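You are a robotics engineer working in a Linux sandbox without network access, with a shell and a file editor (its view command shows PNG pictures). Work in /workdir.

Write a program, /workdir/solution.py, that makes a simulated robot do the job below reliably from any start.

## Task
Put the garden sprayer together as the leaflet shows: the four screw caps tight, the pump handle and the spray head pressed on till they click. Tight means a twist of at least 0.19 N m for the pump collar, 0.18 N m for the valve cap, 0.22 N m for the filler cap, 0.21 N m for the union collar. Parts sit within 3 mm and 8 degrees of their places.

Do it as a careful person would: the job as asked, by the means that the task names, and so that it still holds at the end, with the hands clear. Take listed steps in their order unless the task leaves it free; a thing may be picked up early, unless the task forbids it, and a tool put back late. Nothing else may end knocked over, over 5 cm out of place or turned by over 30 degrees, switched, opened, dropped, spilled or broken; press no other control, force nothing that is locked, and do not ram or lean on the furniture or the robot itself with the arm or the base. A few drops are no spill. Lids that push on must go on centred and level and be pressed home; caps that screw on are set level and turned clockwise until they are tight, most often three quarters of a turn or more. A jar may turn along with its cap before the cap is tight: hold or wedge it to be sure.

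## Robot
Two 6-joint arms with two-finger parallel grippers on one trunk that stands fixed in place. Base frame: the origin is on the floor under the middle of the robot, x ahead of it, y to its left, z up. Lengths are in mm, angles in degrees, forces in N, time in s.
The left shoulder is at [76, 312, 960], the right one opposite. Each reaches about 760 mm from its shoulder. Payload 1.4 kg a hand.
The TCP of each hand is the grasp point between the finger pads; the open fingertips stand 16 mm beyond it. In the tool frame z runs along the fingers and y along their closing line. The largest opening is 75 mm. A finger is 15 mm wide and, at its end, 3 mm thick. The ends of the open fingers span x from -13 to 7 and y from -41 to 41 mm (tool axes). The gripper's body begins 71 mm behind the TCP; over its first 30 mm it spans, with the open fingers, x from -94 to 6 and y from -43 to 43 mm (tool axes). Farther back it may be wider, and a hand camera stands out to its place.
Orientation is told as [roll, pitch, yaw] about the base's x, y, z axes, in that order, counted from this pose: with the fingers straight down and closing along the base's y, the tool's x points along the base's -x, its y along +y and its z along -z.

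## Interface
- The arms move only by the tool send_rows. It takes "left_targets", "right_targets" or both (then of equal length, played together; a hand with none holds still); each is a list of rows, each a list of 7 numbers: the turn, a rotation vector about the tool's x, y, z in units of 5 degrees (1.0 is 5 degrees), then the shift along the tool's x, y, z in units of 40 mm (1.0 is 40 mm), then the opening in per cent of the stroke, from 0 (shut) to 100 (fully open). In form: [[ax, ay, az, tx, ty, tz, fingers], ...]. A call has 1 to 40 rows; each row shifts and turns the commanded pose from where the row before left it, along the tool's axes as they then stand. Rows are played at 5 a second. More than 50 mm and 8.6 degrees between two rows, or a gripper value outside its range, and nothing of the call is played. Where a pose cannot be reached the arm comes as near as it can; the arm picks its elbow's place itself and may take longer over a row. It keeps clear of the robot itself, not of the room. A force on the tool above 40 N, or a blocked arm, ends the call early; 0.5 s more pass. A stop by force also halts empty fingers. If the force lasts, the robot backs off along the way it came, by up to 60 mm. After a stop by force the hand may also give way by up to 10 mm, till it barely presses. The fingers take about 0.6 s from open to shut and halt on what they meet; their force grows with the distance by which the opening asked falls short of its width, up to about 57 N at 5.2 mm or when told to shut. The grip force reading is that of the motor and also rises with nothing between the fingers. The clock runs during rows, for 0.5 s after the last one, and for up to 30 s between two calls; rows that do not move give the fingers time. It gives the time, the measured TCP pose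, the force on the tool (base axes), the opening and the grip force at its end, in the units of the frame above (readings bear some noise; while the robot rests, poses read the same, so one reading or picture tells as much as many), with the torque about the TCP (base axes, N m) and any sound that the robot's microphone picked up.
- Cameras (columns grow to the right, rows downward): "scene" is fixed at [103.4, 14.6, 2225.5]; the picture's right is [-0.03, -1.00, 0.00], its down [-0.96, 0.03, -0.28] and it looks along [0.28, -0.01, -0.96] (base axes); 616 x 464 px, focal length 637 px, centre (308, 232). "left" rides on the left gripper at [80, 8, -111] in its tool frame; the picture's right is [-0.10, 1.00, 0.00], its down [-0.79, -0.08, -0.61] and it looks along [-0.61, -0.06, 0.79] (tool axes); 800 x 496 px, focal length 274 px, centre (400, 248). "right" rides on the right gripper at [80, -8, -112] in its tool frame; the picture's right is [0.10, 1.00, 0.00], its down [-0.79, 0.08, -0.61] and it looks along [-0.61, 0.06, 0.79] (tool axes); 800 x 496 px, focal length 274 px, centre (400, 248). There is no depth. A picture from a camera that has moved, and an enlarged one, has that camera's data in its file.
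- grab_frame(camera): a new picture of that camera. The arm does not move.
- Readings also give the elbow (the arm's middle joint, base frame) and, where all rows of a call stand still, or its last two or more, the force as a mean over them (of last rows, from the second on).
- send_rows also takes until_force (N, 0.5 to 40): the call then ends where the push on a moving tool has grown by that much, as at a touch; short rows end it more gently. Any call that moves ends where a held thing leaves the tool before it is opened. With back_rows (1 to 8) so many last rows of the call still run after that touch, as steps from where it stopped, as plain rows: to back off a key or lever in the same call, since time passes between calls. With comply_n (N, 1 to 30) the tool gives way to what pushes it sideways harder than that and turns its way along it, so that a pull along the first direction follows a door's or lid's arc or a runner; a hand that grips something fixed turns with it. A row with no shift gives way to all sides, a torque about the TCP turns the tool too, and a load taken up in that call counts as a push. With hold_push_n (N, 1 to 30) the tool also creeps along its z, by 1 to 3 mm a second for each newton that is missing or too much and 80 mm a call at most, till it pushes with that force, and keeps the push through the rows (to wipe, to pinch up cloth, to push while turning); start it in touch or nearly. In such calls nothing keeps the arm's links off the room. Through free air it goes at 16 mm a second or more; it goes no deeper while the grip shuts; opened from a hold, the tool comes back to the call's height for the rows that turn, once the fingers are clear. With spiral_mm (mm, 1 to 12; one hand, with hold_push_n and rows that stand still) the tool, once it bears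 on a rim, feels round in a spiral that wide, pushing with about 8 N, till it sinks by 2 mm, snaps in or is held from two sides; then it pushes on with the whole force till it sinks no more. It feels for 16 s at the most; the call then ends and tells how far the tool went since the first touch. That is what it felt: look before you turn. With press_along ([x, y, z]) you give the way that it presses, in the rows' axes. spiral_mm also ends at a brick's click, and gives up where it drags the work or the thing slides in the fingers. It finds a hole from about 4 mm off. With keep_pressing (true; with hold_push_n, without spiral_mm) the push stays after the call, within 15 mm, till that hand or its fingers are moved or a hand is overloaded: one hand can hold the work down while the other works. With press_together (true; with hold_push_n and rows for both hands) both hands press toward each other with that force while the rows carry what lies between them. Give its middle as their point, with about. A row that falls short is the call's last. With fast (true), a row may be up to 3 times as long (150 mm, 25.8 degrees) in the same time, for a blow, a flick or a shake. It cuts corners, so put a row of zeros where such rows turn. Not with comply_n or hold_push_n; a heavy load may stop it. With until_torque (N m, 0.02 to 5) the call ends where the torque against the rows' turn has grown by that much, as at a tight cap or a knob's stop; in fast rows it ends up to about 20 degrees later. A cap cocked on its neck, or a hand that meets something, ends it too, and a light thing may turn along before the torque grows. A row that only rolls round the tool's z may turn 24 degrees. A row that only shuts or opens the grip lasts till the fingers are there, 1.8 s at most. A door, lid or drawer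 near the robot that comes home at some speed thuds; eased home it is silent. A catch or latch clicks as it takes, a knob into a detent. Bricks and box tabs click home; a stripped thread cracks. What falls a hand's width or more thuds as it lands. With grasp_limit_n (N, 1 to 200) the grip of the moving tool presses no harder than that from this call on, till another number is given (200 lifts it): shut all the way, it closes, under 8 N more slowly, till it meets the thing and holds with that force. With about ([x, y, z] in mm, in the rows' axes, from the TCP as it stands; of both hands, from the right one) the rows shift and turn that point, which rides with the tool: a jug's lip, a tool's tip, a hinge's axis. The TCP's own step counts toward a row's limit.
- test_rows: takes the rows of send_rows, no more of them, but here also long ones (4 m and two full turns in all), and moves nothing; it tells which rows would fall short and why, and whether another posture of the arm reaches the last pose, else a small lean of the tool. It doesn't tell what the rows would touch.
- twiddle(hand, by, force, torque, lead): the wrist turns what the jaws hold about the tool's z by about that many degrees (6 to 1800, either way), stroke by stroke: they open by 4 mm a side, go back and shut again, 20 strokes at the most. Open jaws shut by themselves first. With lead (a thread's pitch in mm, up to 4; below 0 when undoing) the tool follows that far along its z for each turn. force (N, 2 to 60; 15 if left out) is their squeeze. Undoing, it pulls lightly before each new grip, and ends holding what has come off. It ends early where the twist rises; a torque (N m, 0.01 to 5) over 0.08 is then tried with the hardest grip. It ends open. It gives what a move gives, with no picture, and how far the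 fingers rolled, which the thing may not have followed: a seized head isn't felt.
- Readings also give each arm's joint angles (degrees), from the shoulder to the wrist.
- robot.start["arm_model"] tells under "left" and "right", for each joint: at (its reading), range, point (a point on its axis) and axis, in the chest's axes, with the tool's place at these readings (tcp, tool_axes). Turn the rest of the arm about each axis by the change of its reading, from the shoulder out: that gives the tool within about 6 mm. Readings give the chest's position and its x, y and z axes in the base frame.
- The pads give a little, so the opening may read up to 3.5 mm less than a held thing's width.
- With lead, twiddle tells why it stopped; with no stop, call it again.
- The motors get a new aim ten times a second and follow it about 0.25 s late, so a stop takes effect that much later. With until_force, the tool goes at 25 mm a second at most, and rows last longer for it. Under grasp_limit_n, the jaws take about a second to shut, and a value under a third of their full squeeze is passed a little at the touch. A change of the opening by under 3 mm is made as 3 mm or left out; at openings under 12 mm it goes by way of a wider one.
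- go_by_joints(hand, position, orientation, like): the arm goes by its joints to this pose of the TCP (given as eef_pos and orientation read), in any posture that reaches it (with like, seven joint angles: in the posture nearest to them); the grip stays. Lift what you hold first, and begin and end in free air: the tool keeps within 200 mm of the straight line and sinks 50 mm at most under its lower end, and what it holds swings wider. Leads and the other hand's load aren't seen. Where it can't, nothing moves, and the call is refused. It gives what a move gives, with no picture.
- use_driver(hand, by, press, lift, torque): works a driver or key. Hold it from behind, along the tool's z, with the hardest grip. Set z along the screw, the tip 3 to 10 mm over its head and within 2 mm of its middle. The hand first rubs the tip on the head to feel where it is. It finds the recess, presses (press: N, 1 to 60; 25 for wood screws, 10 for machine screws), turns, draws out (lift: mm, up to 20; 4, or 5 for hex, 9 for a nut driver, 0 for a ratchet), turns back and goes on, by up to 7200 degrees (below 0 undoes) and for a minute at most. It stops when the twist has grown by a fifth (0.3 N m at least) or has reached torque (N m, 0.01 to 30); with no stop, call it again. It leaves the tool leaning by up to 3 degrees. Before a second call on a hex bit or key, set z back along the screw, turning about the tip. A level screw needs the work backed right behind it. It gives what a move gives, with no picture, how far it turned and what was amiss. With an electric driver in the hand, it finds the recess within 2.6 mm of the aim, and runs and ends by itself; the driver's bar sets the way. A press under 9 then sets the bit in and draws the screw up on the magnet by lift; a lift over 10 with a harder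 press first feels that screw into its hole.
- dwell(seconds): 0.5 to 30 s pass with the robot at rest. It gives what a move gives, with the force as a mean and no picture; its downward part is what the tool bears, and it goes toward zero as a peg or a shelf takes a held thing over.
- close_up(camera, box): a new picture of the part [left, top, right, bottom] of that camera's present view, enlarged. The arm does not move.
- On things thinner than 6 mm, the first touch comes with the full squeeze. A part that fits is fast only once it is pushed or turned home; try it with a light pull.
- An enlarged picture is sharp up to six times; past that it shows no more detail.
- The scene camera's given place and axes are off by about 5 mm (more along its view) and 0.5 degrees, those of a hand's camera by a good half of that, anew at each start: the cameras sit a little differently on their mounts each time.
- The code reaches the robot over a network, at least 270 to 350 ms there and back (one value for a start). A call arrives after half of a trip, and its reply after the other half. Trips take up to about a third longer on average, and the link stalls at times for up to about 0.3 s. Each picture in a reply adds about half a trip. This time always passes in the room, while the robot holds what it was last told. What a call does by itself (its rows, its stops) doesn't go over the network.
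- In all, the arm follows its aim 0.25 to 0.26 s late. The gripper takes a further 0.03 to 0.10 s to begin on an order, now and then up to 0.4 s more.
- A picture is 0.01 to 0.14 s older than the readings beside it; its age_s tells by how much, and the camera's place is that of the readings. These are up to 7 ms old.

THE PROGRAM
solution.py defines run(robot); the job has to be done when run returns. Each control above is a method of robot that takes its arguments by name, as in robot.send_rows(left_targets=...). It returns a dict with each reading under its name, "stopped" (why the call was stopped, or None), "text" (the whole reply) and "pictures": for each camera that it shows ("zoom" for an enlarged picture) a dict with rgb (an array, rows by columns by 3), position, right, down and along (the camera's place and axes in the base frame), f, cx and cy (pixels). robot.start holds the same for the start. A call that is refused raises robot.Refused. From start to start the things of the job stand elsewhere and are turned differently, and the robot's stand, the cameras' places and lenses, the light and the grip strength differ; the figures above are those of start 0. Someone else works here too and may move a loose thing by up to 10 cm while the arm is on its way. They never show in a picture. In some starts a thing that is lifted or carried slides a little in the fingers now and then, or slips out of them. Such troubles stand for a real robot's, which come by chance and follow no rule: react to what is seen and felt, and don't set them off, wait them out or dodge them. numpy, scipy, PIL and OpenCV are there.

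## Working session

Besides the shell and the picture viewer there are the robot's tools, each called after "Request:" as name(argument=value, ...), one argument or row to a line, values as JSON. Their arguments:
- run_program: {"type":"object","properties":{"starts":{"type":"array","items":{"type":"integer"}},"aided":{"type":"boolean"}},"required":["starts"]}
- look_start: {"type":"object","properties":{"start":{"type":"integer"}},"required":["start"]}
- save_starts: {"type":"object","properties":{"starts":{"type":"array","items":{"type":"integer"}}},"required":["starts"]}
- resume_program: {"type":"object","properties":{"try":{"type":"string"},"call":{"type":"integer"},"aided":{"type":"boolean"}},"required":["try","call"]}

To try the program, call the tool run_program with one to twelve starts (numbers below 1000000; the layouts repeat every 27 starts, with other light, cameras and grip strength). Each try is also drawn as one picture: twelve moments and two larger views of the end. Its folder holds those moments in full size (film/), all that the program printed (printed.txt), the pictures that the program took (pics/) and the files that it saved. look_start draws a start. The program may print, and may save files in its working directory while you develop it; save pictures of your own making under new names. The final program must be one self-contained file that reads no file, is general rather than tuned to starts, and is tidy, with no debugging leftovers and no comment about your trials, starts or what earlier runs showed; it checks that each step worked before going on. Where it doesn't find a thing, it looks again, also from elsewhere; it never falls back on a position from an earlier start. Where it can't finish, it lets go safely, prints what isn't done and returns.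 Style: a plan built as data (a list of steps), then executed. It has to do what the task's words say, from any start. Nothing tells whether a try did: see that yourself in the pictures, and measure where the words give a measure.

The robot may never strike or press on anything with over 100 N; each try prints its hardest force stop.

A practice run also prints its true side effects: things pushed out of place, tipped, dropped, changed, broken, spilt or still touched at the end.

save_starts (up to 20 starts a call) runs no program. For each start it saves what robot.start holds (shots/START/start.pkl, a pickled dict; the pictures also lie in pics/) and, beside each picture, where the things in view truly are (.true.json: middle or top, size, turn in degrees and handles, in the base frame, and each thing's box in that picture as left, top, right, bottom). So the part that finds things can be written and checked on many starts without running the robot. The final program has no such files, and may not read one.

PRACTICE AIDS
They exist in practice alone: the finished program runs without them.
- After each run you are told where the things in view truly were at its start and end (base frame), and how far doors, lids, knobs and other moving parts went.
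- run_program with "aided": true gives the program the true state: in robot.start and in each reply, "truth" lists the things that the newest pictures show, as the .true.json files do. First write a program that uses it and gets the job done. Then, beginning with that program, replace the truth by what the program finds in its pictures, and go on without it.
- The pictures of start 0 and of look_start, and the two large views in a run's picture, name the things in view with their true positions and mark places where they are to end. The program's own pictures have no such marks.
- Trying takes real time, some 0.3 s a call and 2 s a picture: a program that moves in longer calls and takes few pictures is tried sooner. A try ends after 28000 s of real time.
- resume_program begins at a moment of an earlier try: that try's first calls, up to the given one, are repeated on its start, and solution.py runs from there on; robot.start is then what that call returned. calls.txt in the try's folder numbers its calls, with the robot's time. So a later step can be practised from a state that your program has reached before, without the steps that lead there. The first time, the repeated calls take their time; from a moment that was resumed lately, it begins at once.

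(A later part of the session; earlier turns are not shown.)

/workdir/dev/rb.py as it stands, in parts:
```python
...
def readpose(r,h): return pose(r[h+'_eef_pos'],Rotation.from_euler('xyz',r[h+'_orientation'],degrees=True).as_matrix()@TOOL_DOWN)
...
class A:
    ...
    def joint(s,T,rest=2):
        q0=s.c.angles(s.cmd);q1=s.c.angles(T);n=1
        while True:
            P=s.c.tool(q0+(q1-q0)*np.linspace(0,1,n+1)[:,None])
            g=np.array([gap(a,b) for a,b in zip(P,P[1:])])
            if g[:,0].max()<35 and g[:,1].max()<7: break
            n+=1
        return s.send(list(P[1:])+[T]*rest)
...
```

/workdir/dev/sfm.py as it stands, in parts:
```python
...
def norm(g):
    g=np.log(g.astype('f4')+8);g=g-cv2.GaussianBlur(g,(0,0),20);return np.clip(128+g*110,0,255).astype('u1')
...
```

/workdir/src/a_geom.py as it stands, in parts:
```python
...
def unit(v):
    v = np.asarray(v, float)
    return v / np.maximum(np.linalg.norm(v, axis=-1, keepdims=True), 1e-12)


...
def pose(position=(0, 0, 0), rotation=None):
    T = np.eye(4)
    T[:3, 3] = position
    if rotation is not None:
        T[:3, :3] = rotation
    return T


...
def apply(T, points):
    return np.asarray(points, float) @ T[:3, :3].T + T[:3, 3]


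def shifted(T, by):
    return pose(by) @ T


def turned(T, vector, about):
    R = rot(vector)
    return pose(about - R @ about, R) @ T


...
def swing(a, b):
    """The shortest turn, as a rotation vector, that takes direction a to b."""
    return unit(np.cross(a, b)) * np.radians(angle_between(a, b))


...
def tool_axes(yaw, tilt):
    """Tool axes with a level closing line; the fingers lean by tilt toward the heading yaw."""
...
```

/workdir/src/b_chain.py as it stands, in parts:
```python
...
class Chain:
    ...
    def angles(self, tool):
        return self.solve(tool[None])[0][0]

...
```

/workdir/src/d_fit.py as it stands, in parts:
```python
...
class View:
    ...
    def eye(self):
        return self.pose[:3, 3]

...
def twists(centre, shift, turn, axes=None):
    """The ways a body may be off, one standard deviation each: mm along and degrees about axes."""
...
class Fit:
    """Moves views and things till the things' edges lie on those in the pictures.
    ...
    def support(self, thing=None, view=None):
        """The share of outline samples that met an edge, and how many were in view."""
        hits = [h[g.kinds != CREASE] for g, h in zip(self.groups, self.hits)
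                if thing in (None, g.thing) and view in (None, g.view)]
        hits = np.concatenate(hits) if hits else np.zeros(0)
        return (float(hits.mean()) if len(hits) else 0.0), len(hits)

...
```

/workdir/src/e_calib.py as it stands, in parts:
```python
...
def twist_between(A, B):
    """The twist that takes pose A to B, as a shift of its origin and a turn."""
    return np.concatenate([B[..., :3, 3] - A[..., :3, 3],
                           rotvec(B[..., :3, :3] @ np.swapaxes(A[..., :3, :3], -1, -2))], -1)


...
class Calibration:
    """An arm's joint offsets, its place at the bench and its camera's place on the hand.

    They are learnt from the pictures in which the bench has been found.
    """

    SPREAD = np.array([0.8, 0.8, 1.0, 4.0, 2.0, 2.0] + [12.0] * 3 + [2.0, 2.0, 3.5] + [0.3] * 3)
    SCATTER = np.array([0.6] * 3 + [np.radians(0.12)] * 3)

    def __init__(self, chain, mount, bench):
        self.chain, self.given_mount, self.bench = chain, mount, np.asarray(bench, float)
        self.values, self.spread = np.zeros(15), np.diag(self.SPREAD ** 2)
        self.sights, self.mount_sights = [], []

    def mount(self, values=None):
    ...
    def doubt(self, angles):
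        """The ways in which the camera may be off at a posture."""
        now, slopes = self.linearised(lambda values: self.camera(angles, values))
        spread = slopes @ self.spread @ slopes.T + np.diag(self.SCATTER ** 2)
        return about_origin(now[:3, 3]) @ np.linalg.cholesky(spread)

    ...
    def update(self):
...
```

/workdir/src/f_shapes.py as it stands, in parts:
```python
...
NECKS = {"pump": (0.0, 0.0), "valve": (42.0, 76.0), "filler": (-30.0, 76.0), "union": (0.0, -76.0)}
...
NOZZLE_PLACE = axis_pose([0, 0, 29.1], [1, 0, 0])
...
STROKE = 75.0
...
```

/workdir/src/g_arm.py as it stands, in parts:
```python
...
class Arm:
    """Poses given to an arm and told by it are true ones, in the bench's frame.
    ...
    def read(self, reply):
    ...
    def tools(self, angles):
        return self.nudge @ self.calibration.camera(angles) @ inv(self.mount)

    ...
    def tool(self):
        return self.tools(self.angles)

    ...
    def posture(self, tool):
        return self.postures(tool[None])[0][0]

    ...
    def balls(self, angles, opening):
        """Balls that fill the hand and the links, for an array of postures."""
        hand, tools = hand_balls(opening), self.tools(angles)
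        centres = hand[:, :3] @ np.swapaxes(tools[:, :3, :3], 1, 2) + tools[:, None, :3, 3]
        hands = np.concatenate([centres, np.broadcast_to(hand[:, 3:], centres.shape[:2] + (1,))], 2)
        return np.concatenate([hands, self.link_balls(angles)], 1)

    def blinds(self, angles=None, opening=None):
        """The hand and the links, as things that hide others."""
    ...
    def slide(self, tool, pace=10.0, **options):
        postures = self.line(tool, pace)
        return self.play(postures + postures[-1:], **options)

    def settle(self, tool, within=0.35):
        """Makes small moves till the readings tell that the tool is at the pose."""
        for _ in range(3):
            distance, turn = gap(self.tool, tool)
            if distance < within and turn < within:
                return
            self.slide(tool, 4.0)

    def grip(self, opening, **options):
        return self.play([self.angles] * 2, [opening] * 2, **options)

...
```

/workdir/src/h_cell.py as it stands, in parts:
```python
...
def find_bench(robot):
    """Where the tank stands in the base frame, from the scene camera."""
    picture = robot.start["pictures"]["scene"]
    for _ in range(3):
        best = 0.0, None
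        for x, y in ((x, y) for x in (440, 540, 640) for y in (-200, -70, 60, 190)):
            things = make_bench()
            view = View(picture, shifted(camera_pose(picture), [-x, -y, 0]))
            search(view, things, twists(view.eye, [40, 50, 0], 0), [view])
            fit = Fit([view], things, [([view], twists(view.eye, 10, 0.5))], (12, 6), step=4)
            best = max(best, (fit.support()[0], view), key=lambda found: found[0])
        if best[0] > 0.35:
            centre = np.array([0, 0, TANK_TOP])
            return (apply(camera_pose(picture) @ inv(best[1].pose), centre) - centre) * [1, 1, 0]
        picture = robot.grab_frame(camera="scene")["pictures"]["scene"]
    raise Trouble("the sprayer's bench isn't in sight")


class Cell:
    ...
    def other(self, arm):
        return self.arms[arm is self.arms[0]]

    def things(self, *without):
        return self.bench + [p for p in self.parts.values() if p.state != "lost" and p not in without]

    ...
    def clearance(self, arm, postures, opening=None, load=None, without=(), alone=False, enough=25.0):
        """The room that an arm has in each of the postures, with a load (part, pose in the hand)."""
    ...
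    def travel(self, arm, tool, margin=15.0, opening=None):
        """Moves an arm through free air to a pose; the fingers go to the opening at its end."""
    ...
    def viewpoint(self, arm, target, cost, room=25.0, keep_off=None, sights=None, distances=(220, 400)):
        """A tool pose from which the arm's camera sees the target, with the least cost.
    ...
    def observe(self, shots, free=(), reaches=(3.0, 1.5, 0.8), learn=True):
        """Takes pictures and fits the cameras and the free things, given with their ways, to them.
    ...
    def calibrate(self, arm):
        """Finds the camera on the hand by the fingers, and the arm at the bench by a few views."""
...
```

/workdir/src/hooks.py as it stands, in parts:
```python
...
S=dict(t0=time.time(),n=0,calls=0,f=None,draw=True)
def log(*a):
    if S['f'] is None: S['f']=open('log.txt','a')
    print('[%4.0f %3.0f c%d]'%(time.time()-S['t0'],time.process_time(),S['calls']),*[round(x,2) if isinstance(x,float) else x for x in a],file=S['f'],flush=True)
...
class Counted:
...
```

```bash
cd /workdir && sed -i 's/\[12.0\] \* 3 + \[2.0, 2.0, 3.5\]/[16.0, 14.0, 8.0] + [2.0, 2.0, 3.5]/' src/e_calib.py && python - <<'E'
s=open('/workdir/src/h_cell.py').read()
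s=s.replace('''for x in (440, 540, 640) for y in (-200, -70, 60, 190)):''','''for y in (-70, 60, -200, 190) for x in (540, 440, 640)):''')
s=s.replace('''            best = max(best, (fit.support()[0], view), key=lambda found: found[0])
''','''            best = max(best, (fit.support()[0], view), key=lambda found: found[0])
            if best[0] > 0.7:
                break
''')
open('/workdir/src/h_cell.py','w').write(s)
E
cat > src/j_grasp.py <<'E'
from h_cell import *

# --------------------------------------------------------------------------------------
# Choosing grasps
# --------------------------------------------------------------------------------------

# The cylinders by which a part may be held: radius, lower and upper end.
GRIPS = {
    "sieve": [(17.1, 34.3, 43)], "seal": [(20.3, 0, 12)], "pin": [(3, 6, 47)], "dip tube": [(11, 86.8, 99)],
    "spring": [(6.2, 0, 19.7)], "barrel": [(22.9, 84.2, 92.8)], "riser": [(5.5, 14, 61)],
    "rod": [(4.9, 95, 139)], "bush": [(18.9, 8.3, 17)], "filler cap": [(21.95, 0, 22.7)],
    "valve cap": [(15.9, 0, 25)], "union collar": [(16.45, 0, 31.4)], "pump collar": [(28.85, 0, 41.8)],
    "handle": [(21.95, 19.1, 26.1)], "head": [(13, 0, 39), (6.05, 15, 50)],
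}
TILTS = (-120, -105, -90, -75, -60, -45, -30, -15, 0, 10, 20, 28, 35, 42, 50, 60, 70, 80, 90, 105, 120, 135)
YAWS = np.arange(0, 360, 10.0)


def spun(degrees):
    """Turns about z, as an array of poses."""
    poses = np.tile(np.eye(4), (np.size(degrees), 1, 1))
    poses[:, :3, :3] = rot(np.outer(np.radians(degrees), UP))
    return poses


class Grasp:
    """Poses of the tool on a part that differ only by their turn round the cylinder that is held."""

    def __init__(self, zone, radius, low, high, tilt, height, depth):
        axes = tool_axes(0, tilt)
        self.tools = zone @ spun(YAWS) @ pose(UP * height - depth * axes[:, 2], axes)
        self.width, self.tilt, self.point = 2 * radius, tilt, apply(zone, UP * height)
        line = np.arange(low, high, 0.5) - height
        x, z = line * axes[2, 0], depth + line * axes[2, 2]
        pad = (z < 15) & (z > -12) & (x < 7) & (x > np.minimum(z - 21, -6))
        self.touch = 0.5 * pad.sum()
        self.cost = 6 / max(min(self.touch, 16), 0.1) + abs(tilt - 28) / 100 + (depth - 8) / 20
        self.label = (tilt, round(height, 1), depth, self.touch)  #D


def grasps_of(part):
    grasps = []
    for zone, (radius, low, high) in zip((np.eye(4), NOZZLE_PLACE), GRIPS[part.name]):
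        heights = high + np.array([5, 3.5, 2, 0, -2, -4, -7, -11, -16, -24, -32])
        grasps += [Grasp(zone, radius, low, high, tilt, height, depth) for tilt in TILTS
                   for height in heights[heights > low + 2]
                   for depth in ((8, 11, 13.5) if abs(tilt) >= 45 and radius < 14 else (8,))]
    return sorted((grasp for grasp in grasps if grasp.touch >= 4.5), key=lambda grasp: grasp.cost)


class Stop:
    """How an arm takes a part from a pose or leaves it there."""

    def __init__(self, arm, tool, opening, back, cost):
        self.arm, self.tool, self.opening, self.back, self.cost = arm, tool, opening, back, cost


class Planner:
    def __init__(self, cell):
        self.cell = cell

    def stops(self, arm, part, place, tools, width, rise):
        """The Stop (or None) for each of the tool poses, with the part resting at the place."""
        stops = [None] * len(tools)
        postures, slack = arm.postures(tools)
        slack = np.minimum(slack, arm.postures(shifted(tools, UP * rise))[1])
        keep = np.nonzero((slack > 4) & (tools[:, 2, 2] < 0.3))[0]
        before, part.pose = part.pose, place
        for play in (6.0, 3.5):
            opening = min(width + 2 * play, STROKE)

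            def room(indices, shift, without=()):
                at, spare = arm.postures(shifted(tools[indices], np.zeros(3)) + pose_shifts(shift))
                found = self.cell.clearance(arm, at, opening, None, without, alone=True, enough=14.0)
                return np.where(spare > 3, found, -1)

            if not len(keep):
                break
            rooms = room(keep, np.zeros(3))
            fits = keep[rooms > 1.0]
            rooms = rooms[rooms > 1.0]
            for share in (0.4, 1.0) if len(fits) else ():
                rooms = np.minimum(rooms, room(fits, UP * rise * share, [part]))
            for lift in (0.6, 0.0, 10.0):
                open_ = np.array([stops[i] is None for i in fits], bool) & (rooms > 1.0)
                if not open_.any():
                    break
                indices, least = fits[open_], rooms[open_]
                backs = 45 * unit(lift * UP - tools[indices, :3, 2])
                for share in (0.12, 0.3, 0.5, 0.75):
                    least = np.minimum(least, room(indices, backs * share))
                far = room(indices, backs)
                for i, back, near, end in zip(indices, backs, least, far):
                    if near > 1.0 and end > 3:
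                        cost = (0.8 / min(near, 4) + 3 / min(slack[i], 25) + 1 / min(end, 12) + 0.6 / play
                                + abs(postures[i, 4]) / 300 + abs(postures[i, 5]) / 600)
                        stops[i] = Stop(arm, tools[i], opening, back, cost)
            keep = np.array([i for i in keep if stops[i] is None], int)
        part.pose = before
        return stops

    def transfer(self, part, start, goal, rises, turns=YAWS, arms=None):
        """The best grasp with its stops for taking a part from start to goal, or None."""
        best, state = (np.inf, None), part.state
        part.state = "loose"
        for grasp in grasps_of(part):
            for arm in arms or self.cell.arms:
                if grasp.cost + 1.15 > best[0]:
                    break
                goals = goal @ grasp.tools if part.round else (goal @ spun(turns)[:, None] @ grasp.tools).reshape(-1, 4, 4)
                if min(arm.postures(tools)[1].max() for tools in (goals, start @ grasp.tools)) < 4:
                    continue
                picks = self.stops(arm, part, start, start @ grasp.tools, grasp.width, rises[0])
                if not any(picks):
                    continue
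                puts = self.stops(arm, part, goal, goals, grasp.width, rises[1])
                pairs = ([(min(filter(None, s), key=lambda stop: stop.cost, default=None) for s in (picks, puts))]
                         if part.round else zip(picks * len(turns), puts))
                for pick, put in pairs:
                    if pick and put and grasp.cost + pick.cost + put.cost < best[0]:
                        best = grasp.cost + pick.cost + put.cost, (grasp, pick, put)
        part.state = state
        return best[1]


def pose_shifts(shifts):
    """What must be added to poses to shift them."""
    added = np.zeros(np.shape(shifts)[:-1] + (4, 4))
    added[..., :3, 3] = shifts
    return added
E
cat > src/k_skill.py <<'E'
from j_grasp import *

# --------------------------------------------------------------------------------------
# Skills
# --------------------------------------------------------------------------------------


def upright(x, y, z):
    return pose([x, y, z])


class Fitter:
    def __init__(self, robot):
        self.cell = Cell(robot)
        self.planner = Planner(self.cell)

    def park(self, arm):
        """Takes an arm out of the way, to above its own base."""
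        if arm.tool[2, 3] < 960 or np.linalg.norm(arm.tool[:2, 3]) < 330:
            outward = 1 if arm.side == "left" else -1
            self.cell.travel(arm, arm.tools(np.array([outward * 15.0, -5, 100, 60, 0, 0])))

    def pick(self, part, grasp, stop, squeeze, rise):
        cell, arm = self.cell, stop.arm
        hold = inv(part.pose) @ stop.tool
        cell.travel(arm, shifted(stop.tool, stop.back), opening=stop.opening)
        for share, spread in ((0.35, 3.0), (0.0, 1.0)):
            free = [(part, twists(part.centre, [spread, spread, 0.3], [0.5, 0.5, 0]))]
            before = part.pose
            fit = cell.observe([(arm, [(None, None), (part.centre, 2.6 * part.size)])], free, (2 * spread, 1.5, 0.8))
            log("  look", part.name, fit.support(part), part.pose[:3, 3] - before[:3, 3], "nudge", gap(arm.nudge @ arm.tool, arm.tool))  #D
            goal = shifted(part.pose @ hold, share * stop.back)
            arm.slide(goal, 5.0)
            arm.settle(goal)
        log("  at grasp", gap(arm.tool, goal))  #D
        arm.grip(0, grasp_limit_n=squeeze)
        log("  gripped", arm.opening, "of", grasp.width, arm.heard[-300:])  #D
        arm.load, arm.in_hand, part.state = part, inv(arm.tool) @ part.pose, "held"
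        log("  lift", arm.slide(shifted(arm.tool, UP * rise), 6.0), arm.opening)  #D
        before = arm.in_hand
        fit = cell.observe([(arm, [(part.centre, 2.6 * part.size)])], [(part, self.slips(arm))], learn=False)
        log("  held", fit.support(part), twist_between(before, arm.in_hand) * [1, 1, 1, 57, 57, 57])  #D

    def slips(self, arm, scale=1.0):
        """The ways in which a held part may have moved in the fingers."""
        pads = apply(arm.tool, [0, 0, 8])
        return twists(pads, np.array([1.5, 0.4, 1.5]) * scale, np.array([1.2, 3, 1.2]) * scale, arm.tool)

    def post_watcher(self, arm, tools, target, part):
        """Takes the other arm to where it sees the target from the side while this one works."""
        cell, watcher = self.cell, self.cell.other(arm)
        postures = arm.postures(tools)[0]
        busy = arm.balls(postures, STROKE).reshape(-1, 4)
        across = unit(tools[0][:3, 1] * [1, 1, 0])

        def cost(sight, distance, postures):
            return 1.5 * (1 - np.abs(sight @ across)) + np.abs(sight[:, 2] + 0.4) + distance / 600

        hiding = cell.things(part) + arm.blinds(postures[0], arm.opening)
        sights = target + np.array([[0, 0, 6], [0, 0, 18], [12, 0, 6], [-12, 0, 6], [0, 12, 6], [0, -12, 6]])
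        cell.travel(watcher, cell.viewpoint(watcher, target, cost, keep_off=(busy, hiding), sights=sights))
        return watcher

    def line_up(self, arm, watcher, goal, mouth, guides=()):
        """Brings the held part to a pose, by both cameras."""
        part = arm.load
        for attempt in range(6):
            shots = [(a, [(mouth + UP * 12, 75)] + [(mouth, 260)] * (attempt == 0)) for a in (arm, watcher)]
            free = [(part, self.slips(arm, 1.0 if attempt == 0 else 0.4))] + [(g, ways) for g, ways in guides]
            fit = self.cell.observe(shots, free, learn=attempt == 0)
            target = goal()
            lean = swing(part.axis, target[:3, 2])
            miss = target[:3, 3] - part.pose[:3, 3]
            log("  line up", fit.support(part), miss, np.degrees(lean), np.sqrt(np.diag(fit.doubt(part, part.pose[:3, 3])))[:3])  #D
            wanted = shifted(turned(arm.tool, lean, part.pose[:3, 3]), miss)
            if np.linalg.norm(miss[:2]) < 0.45 and np.degrees(np.linalg.norm(lean)) < 0.6:
                return wanted
            arm.slide(wanted, 4.0)
            arm.settle(wanted, 0.25)
        return wanted
E
cat > solution.py <<'E'
import sys,pickle; sys.path.insert(0,'/workdir/src')
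from k_skill import *
import hooks
NAME={'sieve':'filler sieve','seal':'neck seal','pin':'valve pin','spring':'valve spring','barrel':'pump barrel','riser':'brass riser','rod':'piston rod','bush':'guide bush','handle':'pump handle','head':'spray head'}
def save(f,tag): pickle.dump(f,open(f'state_{tag}.pkl','wb'));log('SAVED',tag)
def run(robot):
    robot=hooks.Counted(robot)
    f=Fitter(robot);c=f.cell
    for a in c.arms: c.calibrate(a)
    tr={t['name']:t for t in robot.start['truth']};tank=np.array(tr['piston rod']['centre'])-[60,195,0];tank[2]=0
    for n,p in c.parts.items():
        t=tr[NAME.get(n,n)];p.state='loose';p.pose=pose(np.array(t['centre'])-tank-p.middle)
        if n!='head': p.pose[2,3]=762
    c.unseen=None
    save(f,'cal')
    for name,neck,seat,entry in(('sieve','filler',818.7,34.3),('seal','pump',852,3),('dip tube','union',768.2,86.8)):
        part=c.parts[name];goal=pose([*NECKS[neck],seat]);rise=45 if name=='dip tube' else 25
        grasp,pick,put=f.planner.transfer(part,part.pose,goal,(rise,entry+25));arm=pick.arm
        log(name,arm.side,grasp.label,pick.cost,put.cost,arm.posture(pick.tool),arm.posture(put.tool))
        f.park(c.other(arm))
        f.pick(part,grasp,pick,12,rise)
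        over=shifted(put.tool,UP*(entry+4));mouth=goal[:3,3]+UP*entry
        c.travel(arm,shifted(over,UP*18))
        w=f.post_watcher(arm,np.array([over,put.tool,shifted(put.tool,put.back)]),mouth,part)
        arm.slide(over,5)
        T=f.line_up(arm,w,lambda:shifted(goal,UP*(entry+4)),mouth)
        save(f,name.split()[0])
        down=shifted(T,-UP*(entry+4))
        log('  down',arm.slide(down,4,until_force=10),(arm.tool-down)[:3,3],arm.force,arm.heard[-400:])
        c.observe([(a,[(mouth+UP*5,75)]) for a in(arm,w)],[(part,f.slips(arm))],learn=False);log('  in',part.pose[:3,3]-goal[:3,3],part.axis)
        arm.load=None;part.state='fitted';arm.grip(put.opening);log(arm.heard[-200:]);arm.slide(shifted(arm.tool,put.back),6)
        c.observe([(a,[(mouth+UP*5,75)]) for a in(arm,w)],[(part,twists(mouth,1.5,[2,2,0]))],learn=False);log('  left',part.pose[:3,3]-goal[:3,3],part.axis)
        part.known=True
    save(f,'end')
E
cd dev && cat > fake.py <<'E'
"""A kinematic stand-in for the robot with black pictures, to catch plain errors."""
import sys,pickle,json;sys.path.insert(0,'/workdir/src')
from g_arm import *
class Fake:
    Refused=type('Refused',(Exception,),{})
    def __init__(s,n):
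        s.start=pickle.load(open(f'/workdir/shots/{n}/start.pkl','rb'));s.r=dict(s.start,stopped=None,text='')
        T={}
        for k in('scene','left','right'):
            j=json.load(open(f'/workdir/shots/{n}/pics/000_{k}.true.json'))
            for t in(j if isinstance(j,list) else j['things']):T[t['name']]=t
        s.start['truth']=list(T.values())
    def send_rows(s,**k):
        for h in('left','right'):
            if h+'_targets' in k:
                T=pose(s.r[h+'_eef_pos'],Rotation.from_euler('xyz',s.r[h+'_orientation'],degrees=True).as_matrix()@TOOL_DOWN)
                assert len(k[h+'_targets'])<=40
                for r in k[h+'_targets']:
                    r=np.array(r);assert np.linalg.norm(r[3:6])*40<50 and np.linalg.norm(r[:3])*5<8.6
                    T=T@pose(r[3:6]*40,rot(np.radians(r[:3]*5)))
                s.r[h+'_eef_pos']=T[:3,3];s.r[h+'_orientation']=Rotation.from_matrix(T[:3,:3]@TOOL_DOWN).as_euler('xyz',degrees=True);s.r[h+'_gripper_width']=r[6]*.75
        return dict(s.r)
    def grab_frame(s,camera): p=dict(s.start['pictures'][camera]);p['rgb']=0*p['rgb'];return dict(pictures={camera:p})
    def close_up(s,camera,box):
        p=dict(s.start['pictures'][camera]);z=p['rgb'].shape[1]/(box[2]-box[0]);p.update(rgb=0*p['rgb'],f=p['f']*z,cx=(p['cx']-box[0])*z,cy=(p['cy']-box[1])*z);return dict(pictures={'zoom':p})
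if __name__=='__main__':
    import os;os.makedirs('/tmp/fk',exist_ok=True);os.chdir('/tmp/fk');os.system('rm -f log.txt');sys.path.insert(0,'/workdir')
    import solution,hooks,d_fit;hooks.S['draw']=False
    Arm.BANDS=np.zeros(6);d_fit.Fit.support=lambda s,*a,**k:(.9,100)
    solution.run(Fake(int(sys.argv[1])))
E
time python fake.py 1; cut -c1-200 /tmp/fk/log.txt | grep -v 'calib\|line up'
```

```text
[   1   1 c1] travel left 1 24 [0.04 0.02] None
[   1   1 c2] fingers (0.9, 100) [0. 0. 0.]
[   1   2 c4] travel left 1 13 [0.16 0.04] None
[   2   2 c6] travel left 1 9 [0.25 0.02] None
[   3   3 c8] travel left 1 8 [0. 0.] None
[   3   4 c9] [0. 0. 0. 0. 0. 0. 0. 0. 0. 0. 0. 0. 0. 0. 0.]
[   3   4 c10] travel right 1 17 [0. 0.] None
[   3   4 c11] fingers (0.9, 100) [0. 0. 0.]
[   4   4 c13] travel right 1 11 [0.04 0.02] None
[   5   5 c15] travel right 2 17 [0. 0.] None
[   5   6 c17] travel right 2 18 [0.1  0.03] None
[   6   6 c18] [0. 0. 0. 0. 0. 0. 0. 0. 0. 0. 0. 0. 0. 0. 0.]
[   6   6 c18] SAVED cal
[   6   7 c18] sieve right (28, 41.0, 8, 9.0) 0.5 0.52 [-0.15 32.87 90.49 28.63  0.07 -0.14] [34.66 39.5  65.19 47.42  2.5  -4.72]
[   6   7 c19] travel left 1 19 [0. 0.] None
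[   6   7 c20] travel right 1 13 [0. 0.] None
[   6   7 c22]   look sieve (0.9, 100) [0. 0. 0.] nudge (2.4325065010975337e-13, 3.112632460762615e-15)
[   6   7 c25]   look sieve (0.9, 100) [0. 0. 0.] nudge (5.348960054549347e-13, 6.896470271014091e-15)
[   6   7 c26]   at grasp (0.03787849480451619, 6.037957281721271e-06)
[   6   7 c27]   gripped 0.0 of 34.2 
[   6   7 c28]   lift None 0.0
[   6   7 c29]   held (0.9, 100) [-0.  0. -0.  0. -0.  0.]
[   7   7 c30] travel right 3 36 [0. 0.] None
[   7   7 c31] travel left 1 14 [0. 0.] None
[   7   8 c36] SAVED sieve
[   7   8 c37]   down None [-0.02  0.03 -0.  ] [-0.4 -0.6  0. ] 
[   8   9 c39]   in [-0.02  0.03 -0.  ] [0. 0. 1.]
[   8   9 c40] 
[   8   9 c43]   left [-0.02  0.03 -0.  ] [0. 0. 1.]
[   9  11 c43] seal left (35, 14.0, 8, 6.5) 0.56 0.51 [-25.97  19.98 123.7    1.47   3.42  -4.9 ] [-40.7   53.03  42.44  49.54   0.4   -0.57]
[   9  11 c44] travel right 1 18 [0.06 0.02] None
[   9  11 c45] travel left 1 8 [0. 0.] None
[   9  11 c47]   look seal (0.9, 100) [0. 0. 0.] nudge (1.449228509952941e-13, 3.25339808903406e-15)
[   9  11 c50]   look seal (0.9, 100) [0. 0. 0.] nudge (1.4210854715202004e-13, 5.8180968291291695e-15)
[   9  11 c51]   at grasp (0.04835547015044379, 0.016653449557223737)
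[   9  11 c52]   gripped 0.0 of 40.6 
[   9  11 c53]   lift None 0.0
[   9  11 c54]   held (0.9, 100) [ 0. -0. -0.  0.  0.  0.]
[   9  11 c55] travel left 2 26 [0. 0.] None
[  10  11 c56] travel right 1 12 [0. 0.] None
[  10  12 c61] SAVED seal
[  10  12 c62]   down None [-0.03 -0.04 -0.  ] [ 0.2  0.8 -0.2] 
[  10  13 c64]   in [-0.03 -0.04 -0.  ] [0. 0. 1.]
[  10  13 c65] 
[  11  13 c68]   left [-0.03 -0.04 -0.  ] [0. 0. 1.]
[  11  14 c68] dip tube right (28, 92.0, 8, 12.5) 0.51 0.51 [ 3.32 39.35 66.79 45.9  -1.56  2.93] [17.26 30.52 79.71 41.8   1.29 -2.42]
[  11  14 c69] travel left 1 22 [0.17 0.05] None
[  11  14 c70] travel right 1 10 [0. 0.] None
[  11  14 c72]   look dip tube (0.9, 100) [0. 0. 0.] nudge (3.1296161105196403e-13, 3.100033471340656e-15)
[  11  14 c75]   look dip tube (0.9, 100) [0. 0. 0.] nudge (5.218016090036928e-13, 4.375550104926328e-15)
[  11  14 c76]   at grasp (0.15255753734636412, 0.028358761150256134)
[  11  14 c77]   gripped 0.0 of 22 
[  11  14 c78]   lift None 0.0
[  12  14 c79]   held (0.9, 100) [-0.  0. -0. -0.  0.  0.]
[  12  14 c80] travel right 2 20 [0. 0.] None
[  12  14 c81] travel left 1 20 [0. 0.] None
[  12  15 c86] SAVED dip
[  12  15 c87]   down None [ 0.05 -0.14 -0.  ] [-0.4 -0.6  0. ] 
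[  13  16 c89]   in [ 0.06 -0.17 -0.  ] [-0.  0.  1.]
[  13  16 c90] 
[  13  16 c93]   left [ 0.06 -0.17 -0.  ] [-0.  0.  1.]
[  13  16 c93] SAVED end
real	0m13.150s
user	0m15.416s
sys	0m0.615s
```

Request:
run_program(
  starts=[1],
  aided=true,
)

```text
start 1: the program ran to its end; ended at 348 s after 213 calls; force stops 0; side effects: none; picture: runs/007_start1/film.png
truly, at the start (base frame, mm): neck seal middle [385.0, 146.0, 768.0], turned -55.0 degrees; pump barrel middle [391.0, 236.0, 808.0], turned -132.0 degrees; piston rod middle [560.0, 112.0, 832.0], turned -90.0 degrees; guide bush middle [302.0, 177.0, 770.0], turned -165.0 degrees; valve pin middle [396.0, 27.0, 786.0], turned 38.0 degrees; valve spring middle [505.0, 235.0, 772.0], turned 137.0 degrees; filler sieve middle [505.0, -301.0, 783.0], turned -11.0 degrees; dip tube middle [560.0, -273.0, 811.0], turned -90.0 degrees; brass riser middle [642.0, -378.0, 793.0], turned -169.0 degrees; pump collar middle [475.0, 182.0, 783.0], turned -90.0 degrees; pump handle middle [628.0, 178.0, 777.0], turned -149.0 degrees; valve cap middle [301.0, 27.0, 775.0], turned -166.0 degrees; filler cap middle [291.0, -227.0, 774.0], turned 26.0 degrees; union collar middle [287.0, -156.0, 778.0], turned -159.0 degrees; spray head middle [404.0, -268.0, 773.0], turned 92.0 degrees; green tube middle [382.0, -684.0, 754.0]
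truly, at the end (base frame, mm): neck seal middle [500.0, -83.0, 858.0], turned -69.0 degrees; pump barrel middle [391.0, 236.0, 808.0], turned -132.0 degrees; piston rod middle [560.0, 112.0, 832.0], turned -90.0 degrees; guide bush middle [302.0, 177.0, 770.0], turned -165.0 degrees; valve pin middle [396.0, 27.0, 786.0], turned 38.0 degrees; filler sieve middle [470.0, -7.0, 840.0], turned 30.0 degrees; dip tube middle [500.0, -159.0, 818.0], turned -85.0 degrees; brass riser middle [642.0, -378.0, 793.0], turned -169.0 degrees; pump collar middle [475.0, 182.0, 783.0], turned -90.0 degrees; pump handle middle [628.0, 178.0, 777.0], turned -149.0 degrees; valve cap middle [301.0, 27.0, 775.0], turned -166.0 degrees; filler cap middle [291.0, -227.0, 774.0], turned 26.0 degrees; union collar middle [287.0, -156.0, 778.0], turned -159.0 degrees; spray head middle [404.0, -268.0, 773.0], turned 92.0 degrees; sprayer tank middle [500.0, -83.0, 809.0], turned -90.0 degrees; garden sprayer board middle [545.0, -83.0, 773.0], turned -90.0 degrees
```

```bash
cd /workdir/runs/007_start1; cut -c1-260 log.txt | grep -v '  pic'
```

```text
[   3   1 c1] travel left 1 24 [3.43 0.6 ] None
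[   3   1 c2] fingers (1.0, 272) [ 0.57 -2.08  0.87]
[   5   2 c3] calibrate left (0.763915547024952, 521) [10.83  2.31]
[   7   2 c4] travel left 1 13 [3.36 0.77] None
[   8   2 c5] calibrate left (0.77217125382263, 654) [3.2  0.66]
[   9   2 c6] travel left 1 8 [7.39 1.57] None
[  11   3 c7] calibrate left (0.7419898819561551, 593) [2.93 0.6 ]
[  12   3 c8] travel left 1 7 [4.65 0.79] None
[  13   3 c9] calibrate left (0.7713787085514834, 573) [1.67 0.27]
[  13   3 c9] [ 0.87  0.01  0.69 -1.68 -1.51  2.69 -1.05 -1.4   1.26 -1.61 -0.9   0.55  0.02  0.08  0.04]
[  15   3 c10] travel right 1 17 [2.5 0.4] None
[  16   3 c11] fingers (0.9742647058823529, 272) [1.86 1.26 2.86]
[  17   4 c12] calibrate right (0.7673267326732673, 606) [4.28 2.73]
[  18   4 c13] travel right 1 11 [6.28 1.08] None
[  20   5 c14] calibrate right (0.7650375939849624, 532) [1.79 0.27]
[  21   5 c15] travel right 1 16 [2.94 0.69] None
[  23   5 c16] calibrate right (0.7743785850860421, 523) [1.97 0.4 ]
[  24   5 c17] travel right 2 15 [3.43 0.57] None
[  25   6 c18] calibrate right (0.7767441860465116, 645) [0.78 0.24]
[  25   6 c18] [-0.36  0.05  0.12 -2.52  1.15 -0.65 -4.36 -1.13  1.41  0.28 -2.92  0.73 -0.11 -0.38  0.14]
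[  26   6 c18] SAVED cal
[  26   6 c18] sieve right (28, 41.0, 8, 9.0) 0.51 0.51 [ 0.48 33.76 89.26 31.13 -1.52  1.06] [34.93 40.44 63.8  50.    1.1  -3.83]
[  27   6 c19] travel left 1 19 [2.43 0.45] None
[  29   6 c20] travel right 1 14 [4.42 0.45] None
[  30   6 c22]   look sieve (0.9562043795620438, 274) [-0.68 -0.2   0.68] nudge (0.8687650543377952, 0.1868547389868061)
[  34   6 c28]   look sieve (0.9730639730639731, 297) [-0.17 -0.08  0.04] nudge (0.8164262862048912, 0.24654010488173062)
[  36   6 c32]   at grasp (6.133325976429521, 0.7203491823037451)
[  37   6 c33]   gripped 33.0 of 34.2 r_width: 33.0
right_finger_force: 14.6
right_joint angles: [0.1, 33.8, 0.0, 104.4, 17.0, 92.0, 1.3]
right_elbow: [226.9, -300.1, 1179.0]
right joints allow a turn about the tool's z of: [120.0, -120.0]
chest position: [-0.1, 0.1, 959.9]
chest axes: [[1.0, 0.0, 0.0], [0.0, 1.0, 0.0], [0.0, 0.0, 1.0]]
[  39   6 c34]   lift None 33.0
[  40   7 c35]   held (0.9634703196347032, 219) [-0.78 -2.83  0.17  1.14 -0.11  1.53]
[  44   7 c36] travel right 2 24 [2.9  0.33] None
[  47   7 c37] travel left 1 14 [2.09 0.31] None
[  51   7 c42]   line up (0.8837772397094431, 413) [-3.   -1.32  0.38] [ 0.5  -0.11  0.  ] [0.06 0.06 0.04]
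[  57   8 c48]   line up (0.9357142857142857, 280) [-1.29 -0.13 -3.39] [-0.25  0.46  0.  ] [0.06 0.06 0.05]
[  62   8 c54]   line up (0.9696969696969697, 330) [ 2.85 -1.09  3.64] [ 0.36 -0.18  0.  ] [0.06 0.06 0.04]
[  68   8 c60]   line up (0.9561128526645768, 319) [ 3.24 -0.97  4.38] [ 0.  -0.4  0. ] [0.07 0.06 0.04]
[  73   9 c66]   line up (0.9197530864197531, 324) [ 2.12 -0.14  0.93] [ 0.14 -0.32  0.  ] [0.06 0.06 0.04]
[  78   9 c72]   line up (0.9363295880149812, 267) [-3.15 -4.65 -4.65] [-0.61  0.99  0.  ] [0.06 0.06 0.05]
[  83   9 c76] SAVED sieve
[  85   9 c77]   down stopped in row 8 (right hand): the force on the tool changed by as much as was asked; the commanded pose now lies on the row's line, as far along as the tool got [ 6.91  3.74 21.54] [-4.3 -2.4 -1. ] 9, 38.6, 0.0, 76.8, 37.4, 88.5, -4.7]
right_elbow: [211.9, -193.9, 1166.1]
right joints allow a turn about the tool's z of: [120.0, -110.0]
chest position: [-0.1, 0.1, 959.9]
chest axes: [[1.0, 0.0, 0.0], [0.0, 1.0, 0.0], [0.0, 0.0, 1.0]]
stopped in row 8 (right hand): the force on the tool changed by as much as was asked; the commanded pose now lies on the row's line, as far along as the tool got
[  88   9 c79]   in [ 2.17  1.34 22.48] [0.19 0.12 0.97]
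[  89   9 c80] right_elbow: [211.9, -193.9, 1166.1]
right joints allow a turn about the tool's z of: [120.0, -110.0]
chest position: [-0.1, 0.1, 959.9]
chest axes: [[1.0, 0.0, 0.0], [0.0, 1.0, 0.0], [0.0, 0.0, 1.0]]
[  92  10 c83]   left [ 2.19 -2.05 20.92] [0.19 0.2  0.96]
[  93  11 c83] seal left (35, 14.0, 8, 6.5) 0.55 0.52 [-24.81  19.71 123.39   3.02  -1.19   2.04] [-41.41  53.41  41.15  51.51   2.53  -3.41]
[  94  11 c84] travel right 1 18 [4.1  0.92] None
[  96  11 c85] travel left 1 8 [3.73 0.89] None
[  97  11 c87]   look seal (0.8064516129032258, 279) [ 0.25 -0.23  0.25] nudge (1.6355874784352729, 0.43505133257729334)
[ 102  11 c93]   look seal (0.9715639810426541, 211) [ 0.05  0.26 -0.19] nudge (1.6469583582541816, 0.35322445756916837)
[ 104  11 c97]   at grasp (4.031205477301318, 0.35866504844010066)
[ 107  11 c98]   gripped 19.9 of 40.6 er_width: 45.9
right_finger_force: 0.0
right_joint angles: [-14.4, -5.4, 0.0, 113.8, 47.5, 91.5, 0.7]
right_elbow: [56.0, -299.0, 1223.0]
left joints allow a turn about the tool's z of: [120.0, -120.0]
chest position: [-0.1, 0.1, 959.9]
chest axes: [[1.0, 0.0, 0.0], [0.0, 1.0, 0.0], [0.0, 0.0, 1.0]]
[ 108  11 c99]   lift None 19.9
[ 109  12 c100]   held (0.2088888888888889, 225) [-1.92  0.49  1.52 -0.48  0.8   0.11]
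[ 114  12 c101] travel left 3 31 [7.03 0.59] None
[ 118  12 c102] travel right 1 15 [3.24 0.53] None
[ 123  13 c107]   line up (0.48769574944071586, 447) [0.76 1.45 2.92] [ 3.7   2.59 -0.  ] [0.07 0.1  0.03]
[ 130  13 c113]   line up (0.45098039215686275, 255) [ 3.05 -0.26  5.24] [ 1.16 -2.33  0.  ] [0.07 0.12 0.04]
[ 138  14 c119]   line up (0.28391167192429023, 317) [-2.59  4.16 -6.63] [-1.59 -2.9   0.  ] [0.09 0.16 0.06]
[ 145  14 c125]   line up (0.31456953642384106, 302) [-1.09 -0.93 -3.34] [-2.27 -2.91  0.  ] [0.09 0.18 0.05]
[ 152  14 c131]   line up (0.42124542124542125, 273) [-5.9   1.64 -7.03] [-1.94 -1.1   0.  ] [0.09 0.13 0.04]
[ 160  15 c137]   line up (0.43891402714932126, 221) [ 0.29 -3.41  5.2 ] [-1.46 -1.7   0.  ] [0.09 0.13 0.04]
[ 165  15 c141] SAVED seal
[ 167  15 c142]   down None [-0.19 -0.65  1.48] [-4.4  3.8  1.9] right_contact_force: [-0.5, -1.1, 1.0]
right_moment: [-0.04, 0.02, -0.01]
right_gripper_width: 45.9
right_finger_force: 0.1
right_joint angles: [-2.6, 51.9, 0.0, 58.5, 75.8, 25.5, -85.4]
right_elbow: [287.9, -310.0, 1123.1]
left joints allow a turn about the tool's z of: [120.0, -110.0]
chest position: [-0.2, 0.2, 959.9]
chest axes: [[1.0, 0.0, 0.0001], [0.0, 1.0, -0.0001], [-0.0001, 0.0001, 1.0]]
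[ 169  15 c144]   in [-0.23  0.67  2.15] [-0.01 -0.02  1.  ]
[ 173  15 c145] 
right_elbow: [287.9, -310.0, 1123.1]
left joints allow a turn about the tool's z of: [120.0, -110.0]
chest position: [-0.1, 0.1, 959.9]
chest axes: [[1.0, 0.0, 0.0], [0.0, 1.0, 0.0], [0.0, 0.0, 1.0]]
[ 177  15 c148]   left [0.54 0.28 1.35] [-0.05 -0.04  1.  ]
[ 177  15 c148] dip tube right (28, 92.0, 8, 12.5) 0.52 0.51 [ 2.93 40.32 65.24 48.84  1.69 -5.65] [17.67 31.35 78.6  44.36 -0.52 -1.45]
[ 179  15 c149] travel left 1 22 [3.92 0.2 ] None
[ 182  16 c150] travel right 2 21 [3.6 0.7] None
[ 183  16 c152]   look dip tube (0.8513513513513513, 148) [-0.73 -0.3   0.35] nudge (0.4174804602946106, 0.12983286470465322)
[ 187  16 c158]   look dip tube (0.8496732026143791, 153) [-0.7  -0.1   0.02] nudge (1.2196441263440232, 0.19921994377625726)
[ 189  16 c162]   at grasp (3.5304686662312417, 0.33540943542275736)
[ 191  16 c163]   gripped 21.3 of 22 r_width: 21.3
right_finger_force: 15.6
right_joint angles: [2.8, 41.0, 0.0, 78.1, 35.9, 88.6, -5.8]
right_elbow: [252.9, -290.9, 1159.1]
right joints allow a turn about the tool's z of: [120.0, -110.0]
chest position: [-0.1, 0.1, 959.9]
chest axes: [[1.0, 0.0, 0.0], [0.0, 1.0, 0.0], [0.0, 0.0, 1.0]]
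[ 193  16 c164]   lift None 21.3
[ 194  16 c165]   held (0.8769230769230769, 130) [-0.7  -0.32  0.28 -1.   -0.36  0.56]
[ 198  16 c166] travel right 2 22 [3.75 0.74] None
[ 203  16 c167] travel left 1 20 [7.98 1.11] None
[ 208  17 c172]   line up (0.892128279883382, 343) [-2.77 -2.24 -0.93] [-0.94  1.89  0.  ] [0.05 0.05 0.06]
[ 214  17 c178]   line up (0.9504504504504504, 222) [1.17 1.21 0.08] [-0.05 -0.28  0.  ] [0.06 0.06 0.07]
[ 219  18 c184]   line up (0.9029126213592233, 206) [-1.9  -1.44 -2.83] [-0.13  0.53  0.  ] [0.05 0.06 0.07]
[ 227  18 c190]   line up (0.919047619047619, 210) [-1.29  0.34 -1.79] [ 0.33  0.03 -0.  ] [0.06 0.06 0.07]
[ 233  18 c196]   line up (0.925, 200) [-3.66 -2.35 -3.1 ] [-0.07  0.95  0.  ] [0.05 0.06 0.07]
[ 239  19 c202]   line up (0.975, 200) [-6.18 -3.51 -4.93] [-0.3   1.12  0.  ] [0.05 0.06 0.07]
[ 244  19 c206] SAVED dip
[ 254  19 c207]   down stopped in row 25 (right hand): the force on the tool changed by as much as was asked; the commanded pose now lies on the row's line, as far along as the tool got [ 2.08 -0.21  5.39] [-1.8 -0.4  2.2]  0.0, 90.0, 33.3, 91.0, -1.1]
right_elbow: [212.0, -251.1, 1183.9]
right joints allow a turn about the tool's z of: [120.0, -120.0]
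chest position: [-0.2, 0.1, 959.9]
chest axes: [[1.0, 0.0, 0.0001], [0.0, 1.0, 0.0], [-0.0001, 0.0, 1.0]]
stopped in row 25 (right hand): the force on the tool changed by as much as was asked; the commanded pose now lies on the row's line, as far along as the tool got
[ 257  19 c209]   in [-7.09 -2.31  6.39] [0.09 0.03 1.  ]
[ 261  19 c210] right_elbow: [212.0, -251.1, 1183.9]
right joints allow a turn about the tool's z of: [120.0, -120.0]
chest position: [-0.1, 0.1, 959.9]
chest axes: [[1.0, 0.0, 0.0], [0.0, 1.0, 0.0], [0.0, 0.0, 1.0]]
[ 263  20 c213]   left [-4.17 -0.26  3.4 ] [0.05 0.   1.  ]
[ 263  20 c213] SAVED end
```

```bash
cd /workdir && cp solution.py dev/exp1.py && cat > solution.py <<'E'
import sys; sys.path.insert(0,'/workdir/dev')
from rb import *
def run(robot):
    arms={h:A(robot,h) for h in('left','right')};rng=np.random.default_rng(3);log=[]
    q={}
    for h,a in arms.items():
        a.joint(pose([380,330*(1 if h=='left' else -1),1000],tool_axes(0,28)) if h=='left' else pose([520,-400,1050],tool_axes(-10,40)),3);q[h]=a.c.angles(a.cmd)
    q0={h:q[h].copy() for h in q}
    def go(d,n,rest):
        rows={}
        for h,a in arms.items():
            q1=q[h]+d[h];P=a.c.tool(np.linspace(q[h],q1,n+1)[1:]);q[h]=q1
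            rows[h+'_targets']=a.rows(list(P)+[P[-1]]*rest)
        r=robot.send_rows(**rows)
        log.append(dict(n=n,rest=rest,t=r['time_s'],**{h:(q[h].copy(),a.c.angles(readpose(r,h)),r[h+'_joint angles'],r[h+'_contact_force'],r[h+'_moment']) for h,a in arms.items()}))
    both=lambda v:{h:np.array(v,float) for h in arms}
    go(both([0]*6),1,0)
    for s in(1,-1):
        go(both([2*s]*6),3,0);go(both([0]*6),1,0);go(both([0]*6),1,15)
        for k in range(12): go(both([-.2*s]*6),1,0)
    for k in range(90):
        sc=rng.choice([.15,.3,.6,1.2,2.5])
        go({h:rng.normal(size=6)*sc*[.6,.7,1,1,1,1]-.2*(q[h]-q0[h]) for h in arms},int(rng.choice([2,2,3,8])),int(rng.choice([0,1,1,4])))
    pickle.dump(log,open('log.pkl','wb'))
E
```

```text
(no output)
```

Request:
run_program(
  starts=[1],
  aided=true,
)

```text
start 1: the program ran to its end; ended at 224 s after 123 calls; force stops 0; side effects: none; picture: runs/008_start1/film.png
truly, at the start (base frame, mm): neck seal middle [385.0, 146.0, 768.0], turned -55.0 degrees; pump barrel middle [391.0, 236.0, 808.0], turned -132.0 degrees; piston rod middle [560.0, 112.0, 832.0], turned -90.0 degrees; guide bush middle [302.0, 177.0, 770.0], turned -165.0 degrees; valve pin middle [396.0, 27.0, 786.0], turned 38.0 degrees; valve spring middle [505.0, 235.0, 772.0], turned 137.0 degrees; filler sieve middle [505.0, -301.0, 783.0], turned -11.0 degrees; dip tube middle [560.0, -273.0, 811.0], turned -90.0 degrees; brass riser middle [642.0, -378.0, 793.0], turned -169.0 degrees; pump collar middle [475.0, 182.0, 783.0], turned -90.0 degrees; pump handle middle [628.0, 178.0, 777.0], turned -149.0 degrees; valve cap middle [301.0, 27.0, 775.0], turned -166.0 degrees; filler cap middle [291.0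, -227.0, 774.0], turned 26.0 degrees; union collar middle [287.0, -156.0, 778.0], turned -159.0 degrees; spray head middle [404.0, -268.0, 773.0], turned 92.0 degrees; green tube middle [382.0, -684.0, 754.0]
truly, at the end (base frame, mm): neck seal middle [385.0, 146.0, 768.0], turned -55.0 degrees; pump barrel middle [391.0, 236.0, 808.0], turned -132.0 degrees; piston rod middle [560.0, 112.0, 832.0], turned -90.0 degrees; guide bush middle [302.0, 177.0, 770.0], turned -165.0 degrees; valve pin middle [396.0, 27.0, 786.0], turned 38.0 degrees; valve spring middle [505.0, 235.0, 772.0], turned 137.0 degrees; filler sieve middle [505.0, -301.0, 783.0], turned -11.0 degrees; dip tube middle [560.0, -273.0, 811.0], turned -90.0 degrees; brass riser middle [642.0, -378.0, 793.0], turned -169.0 degrees; pump collar middle [475.0, 182.0, 783.0], turned -90.0 degrees; pump handle middle [628.0, 178.0, 777.0], turned -149.0 degrees; valve cap middle [301.0, 27.0, 775.0], turned -166.0 degrees; filler cap middle [291.0, -227.0, 774.0], turned 26.0 degrees; union collar middle [287.0, -156.0, 778.0], turned -159.0 degrees; spray head middle [404.0, -268.0, 773.0], turned 92.0 degrees; red tea towel middle [621.0, 524.0, 782.0], its own corners [[574.0, 654.0, 751.0], [603.0, 495.0, 751.0], [669.0, 471.0, 757.0], [638.0, 590.0, 815.0]], 14% lying open
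```

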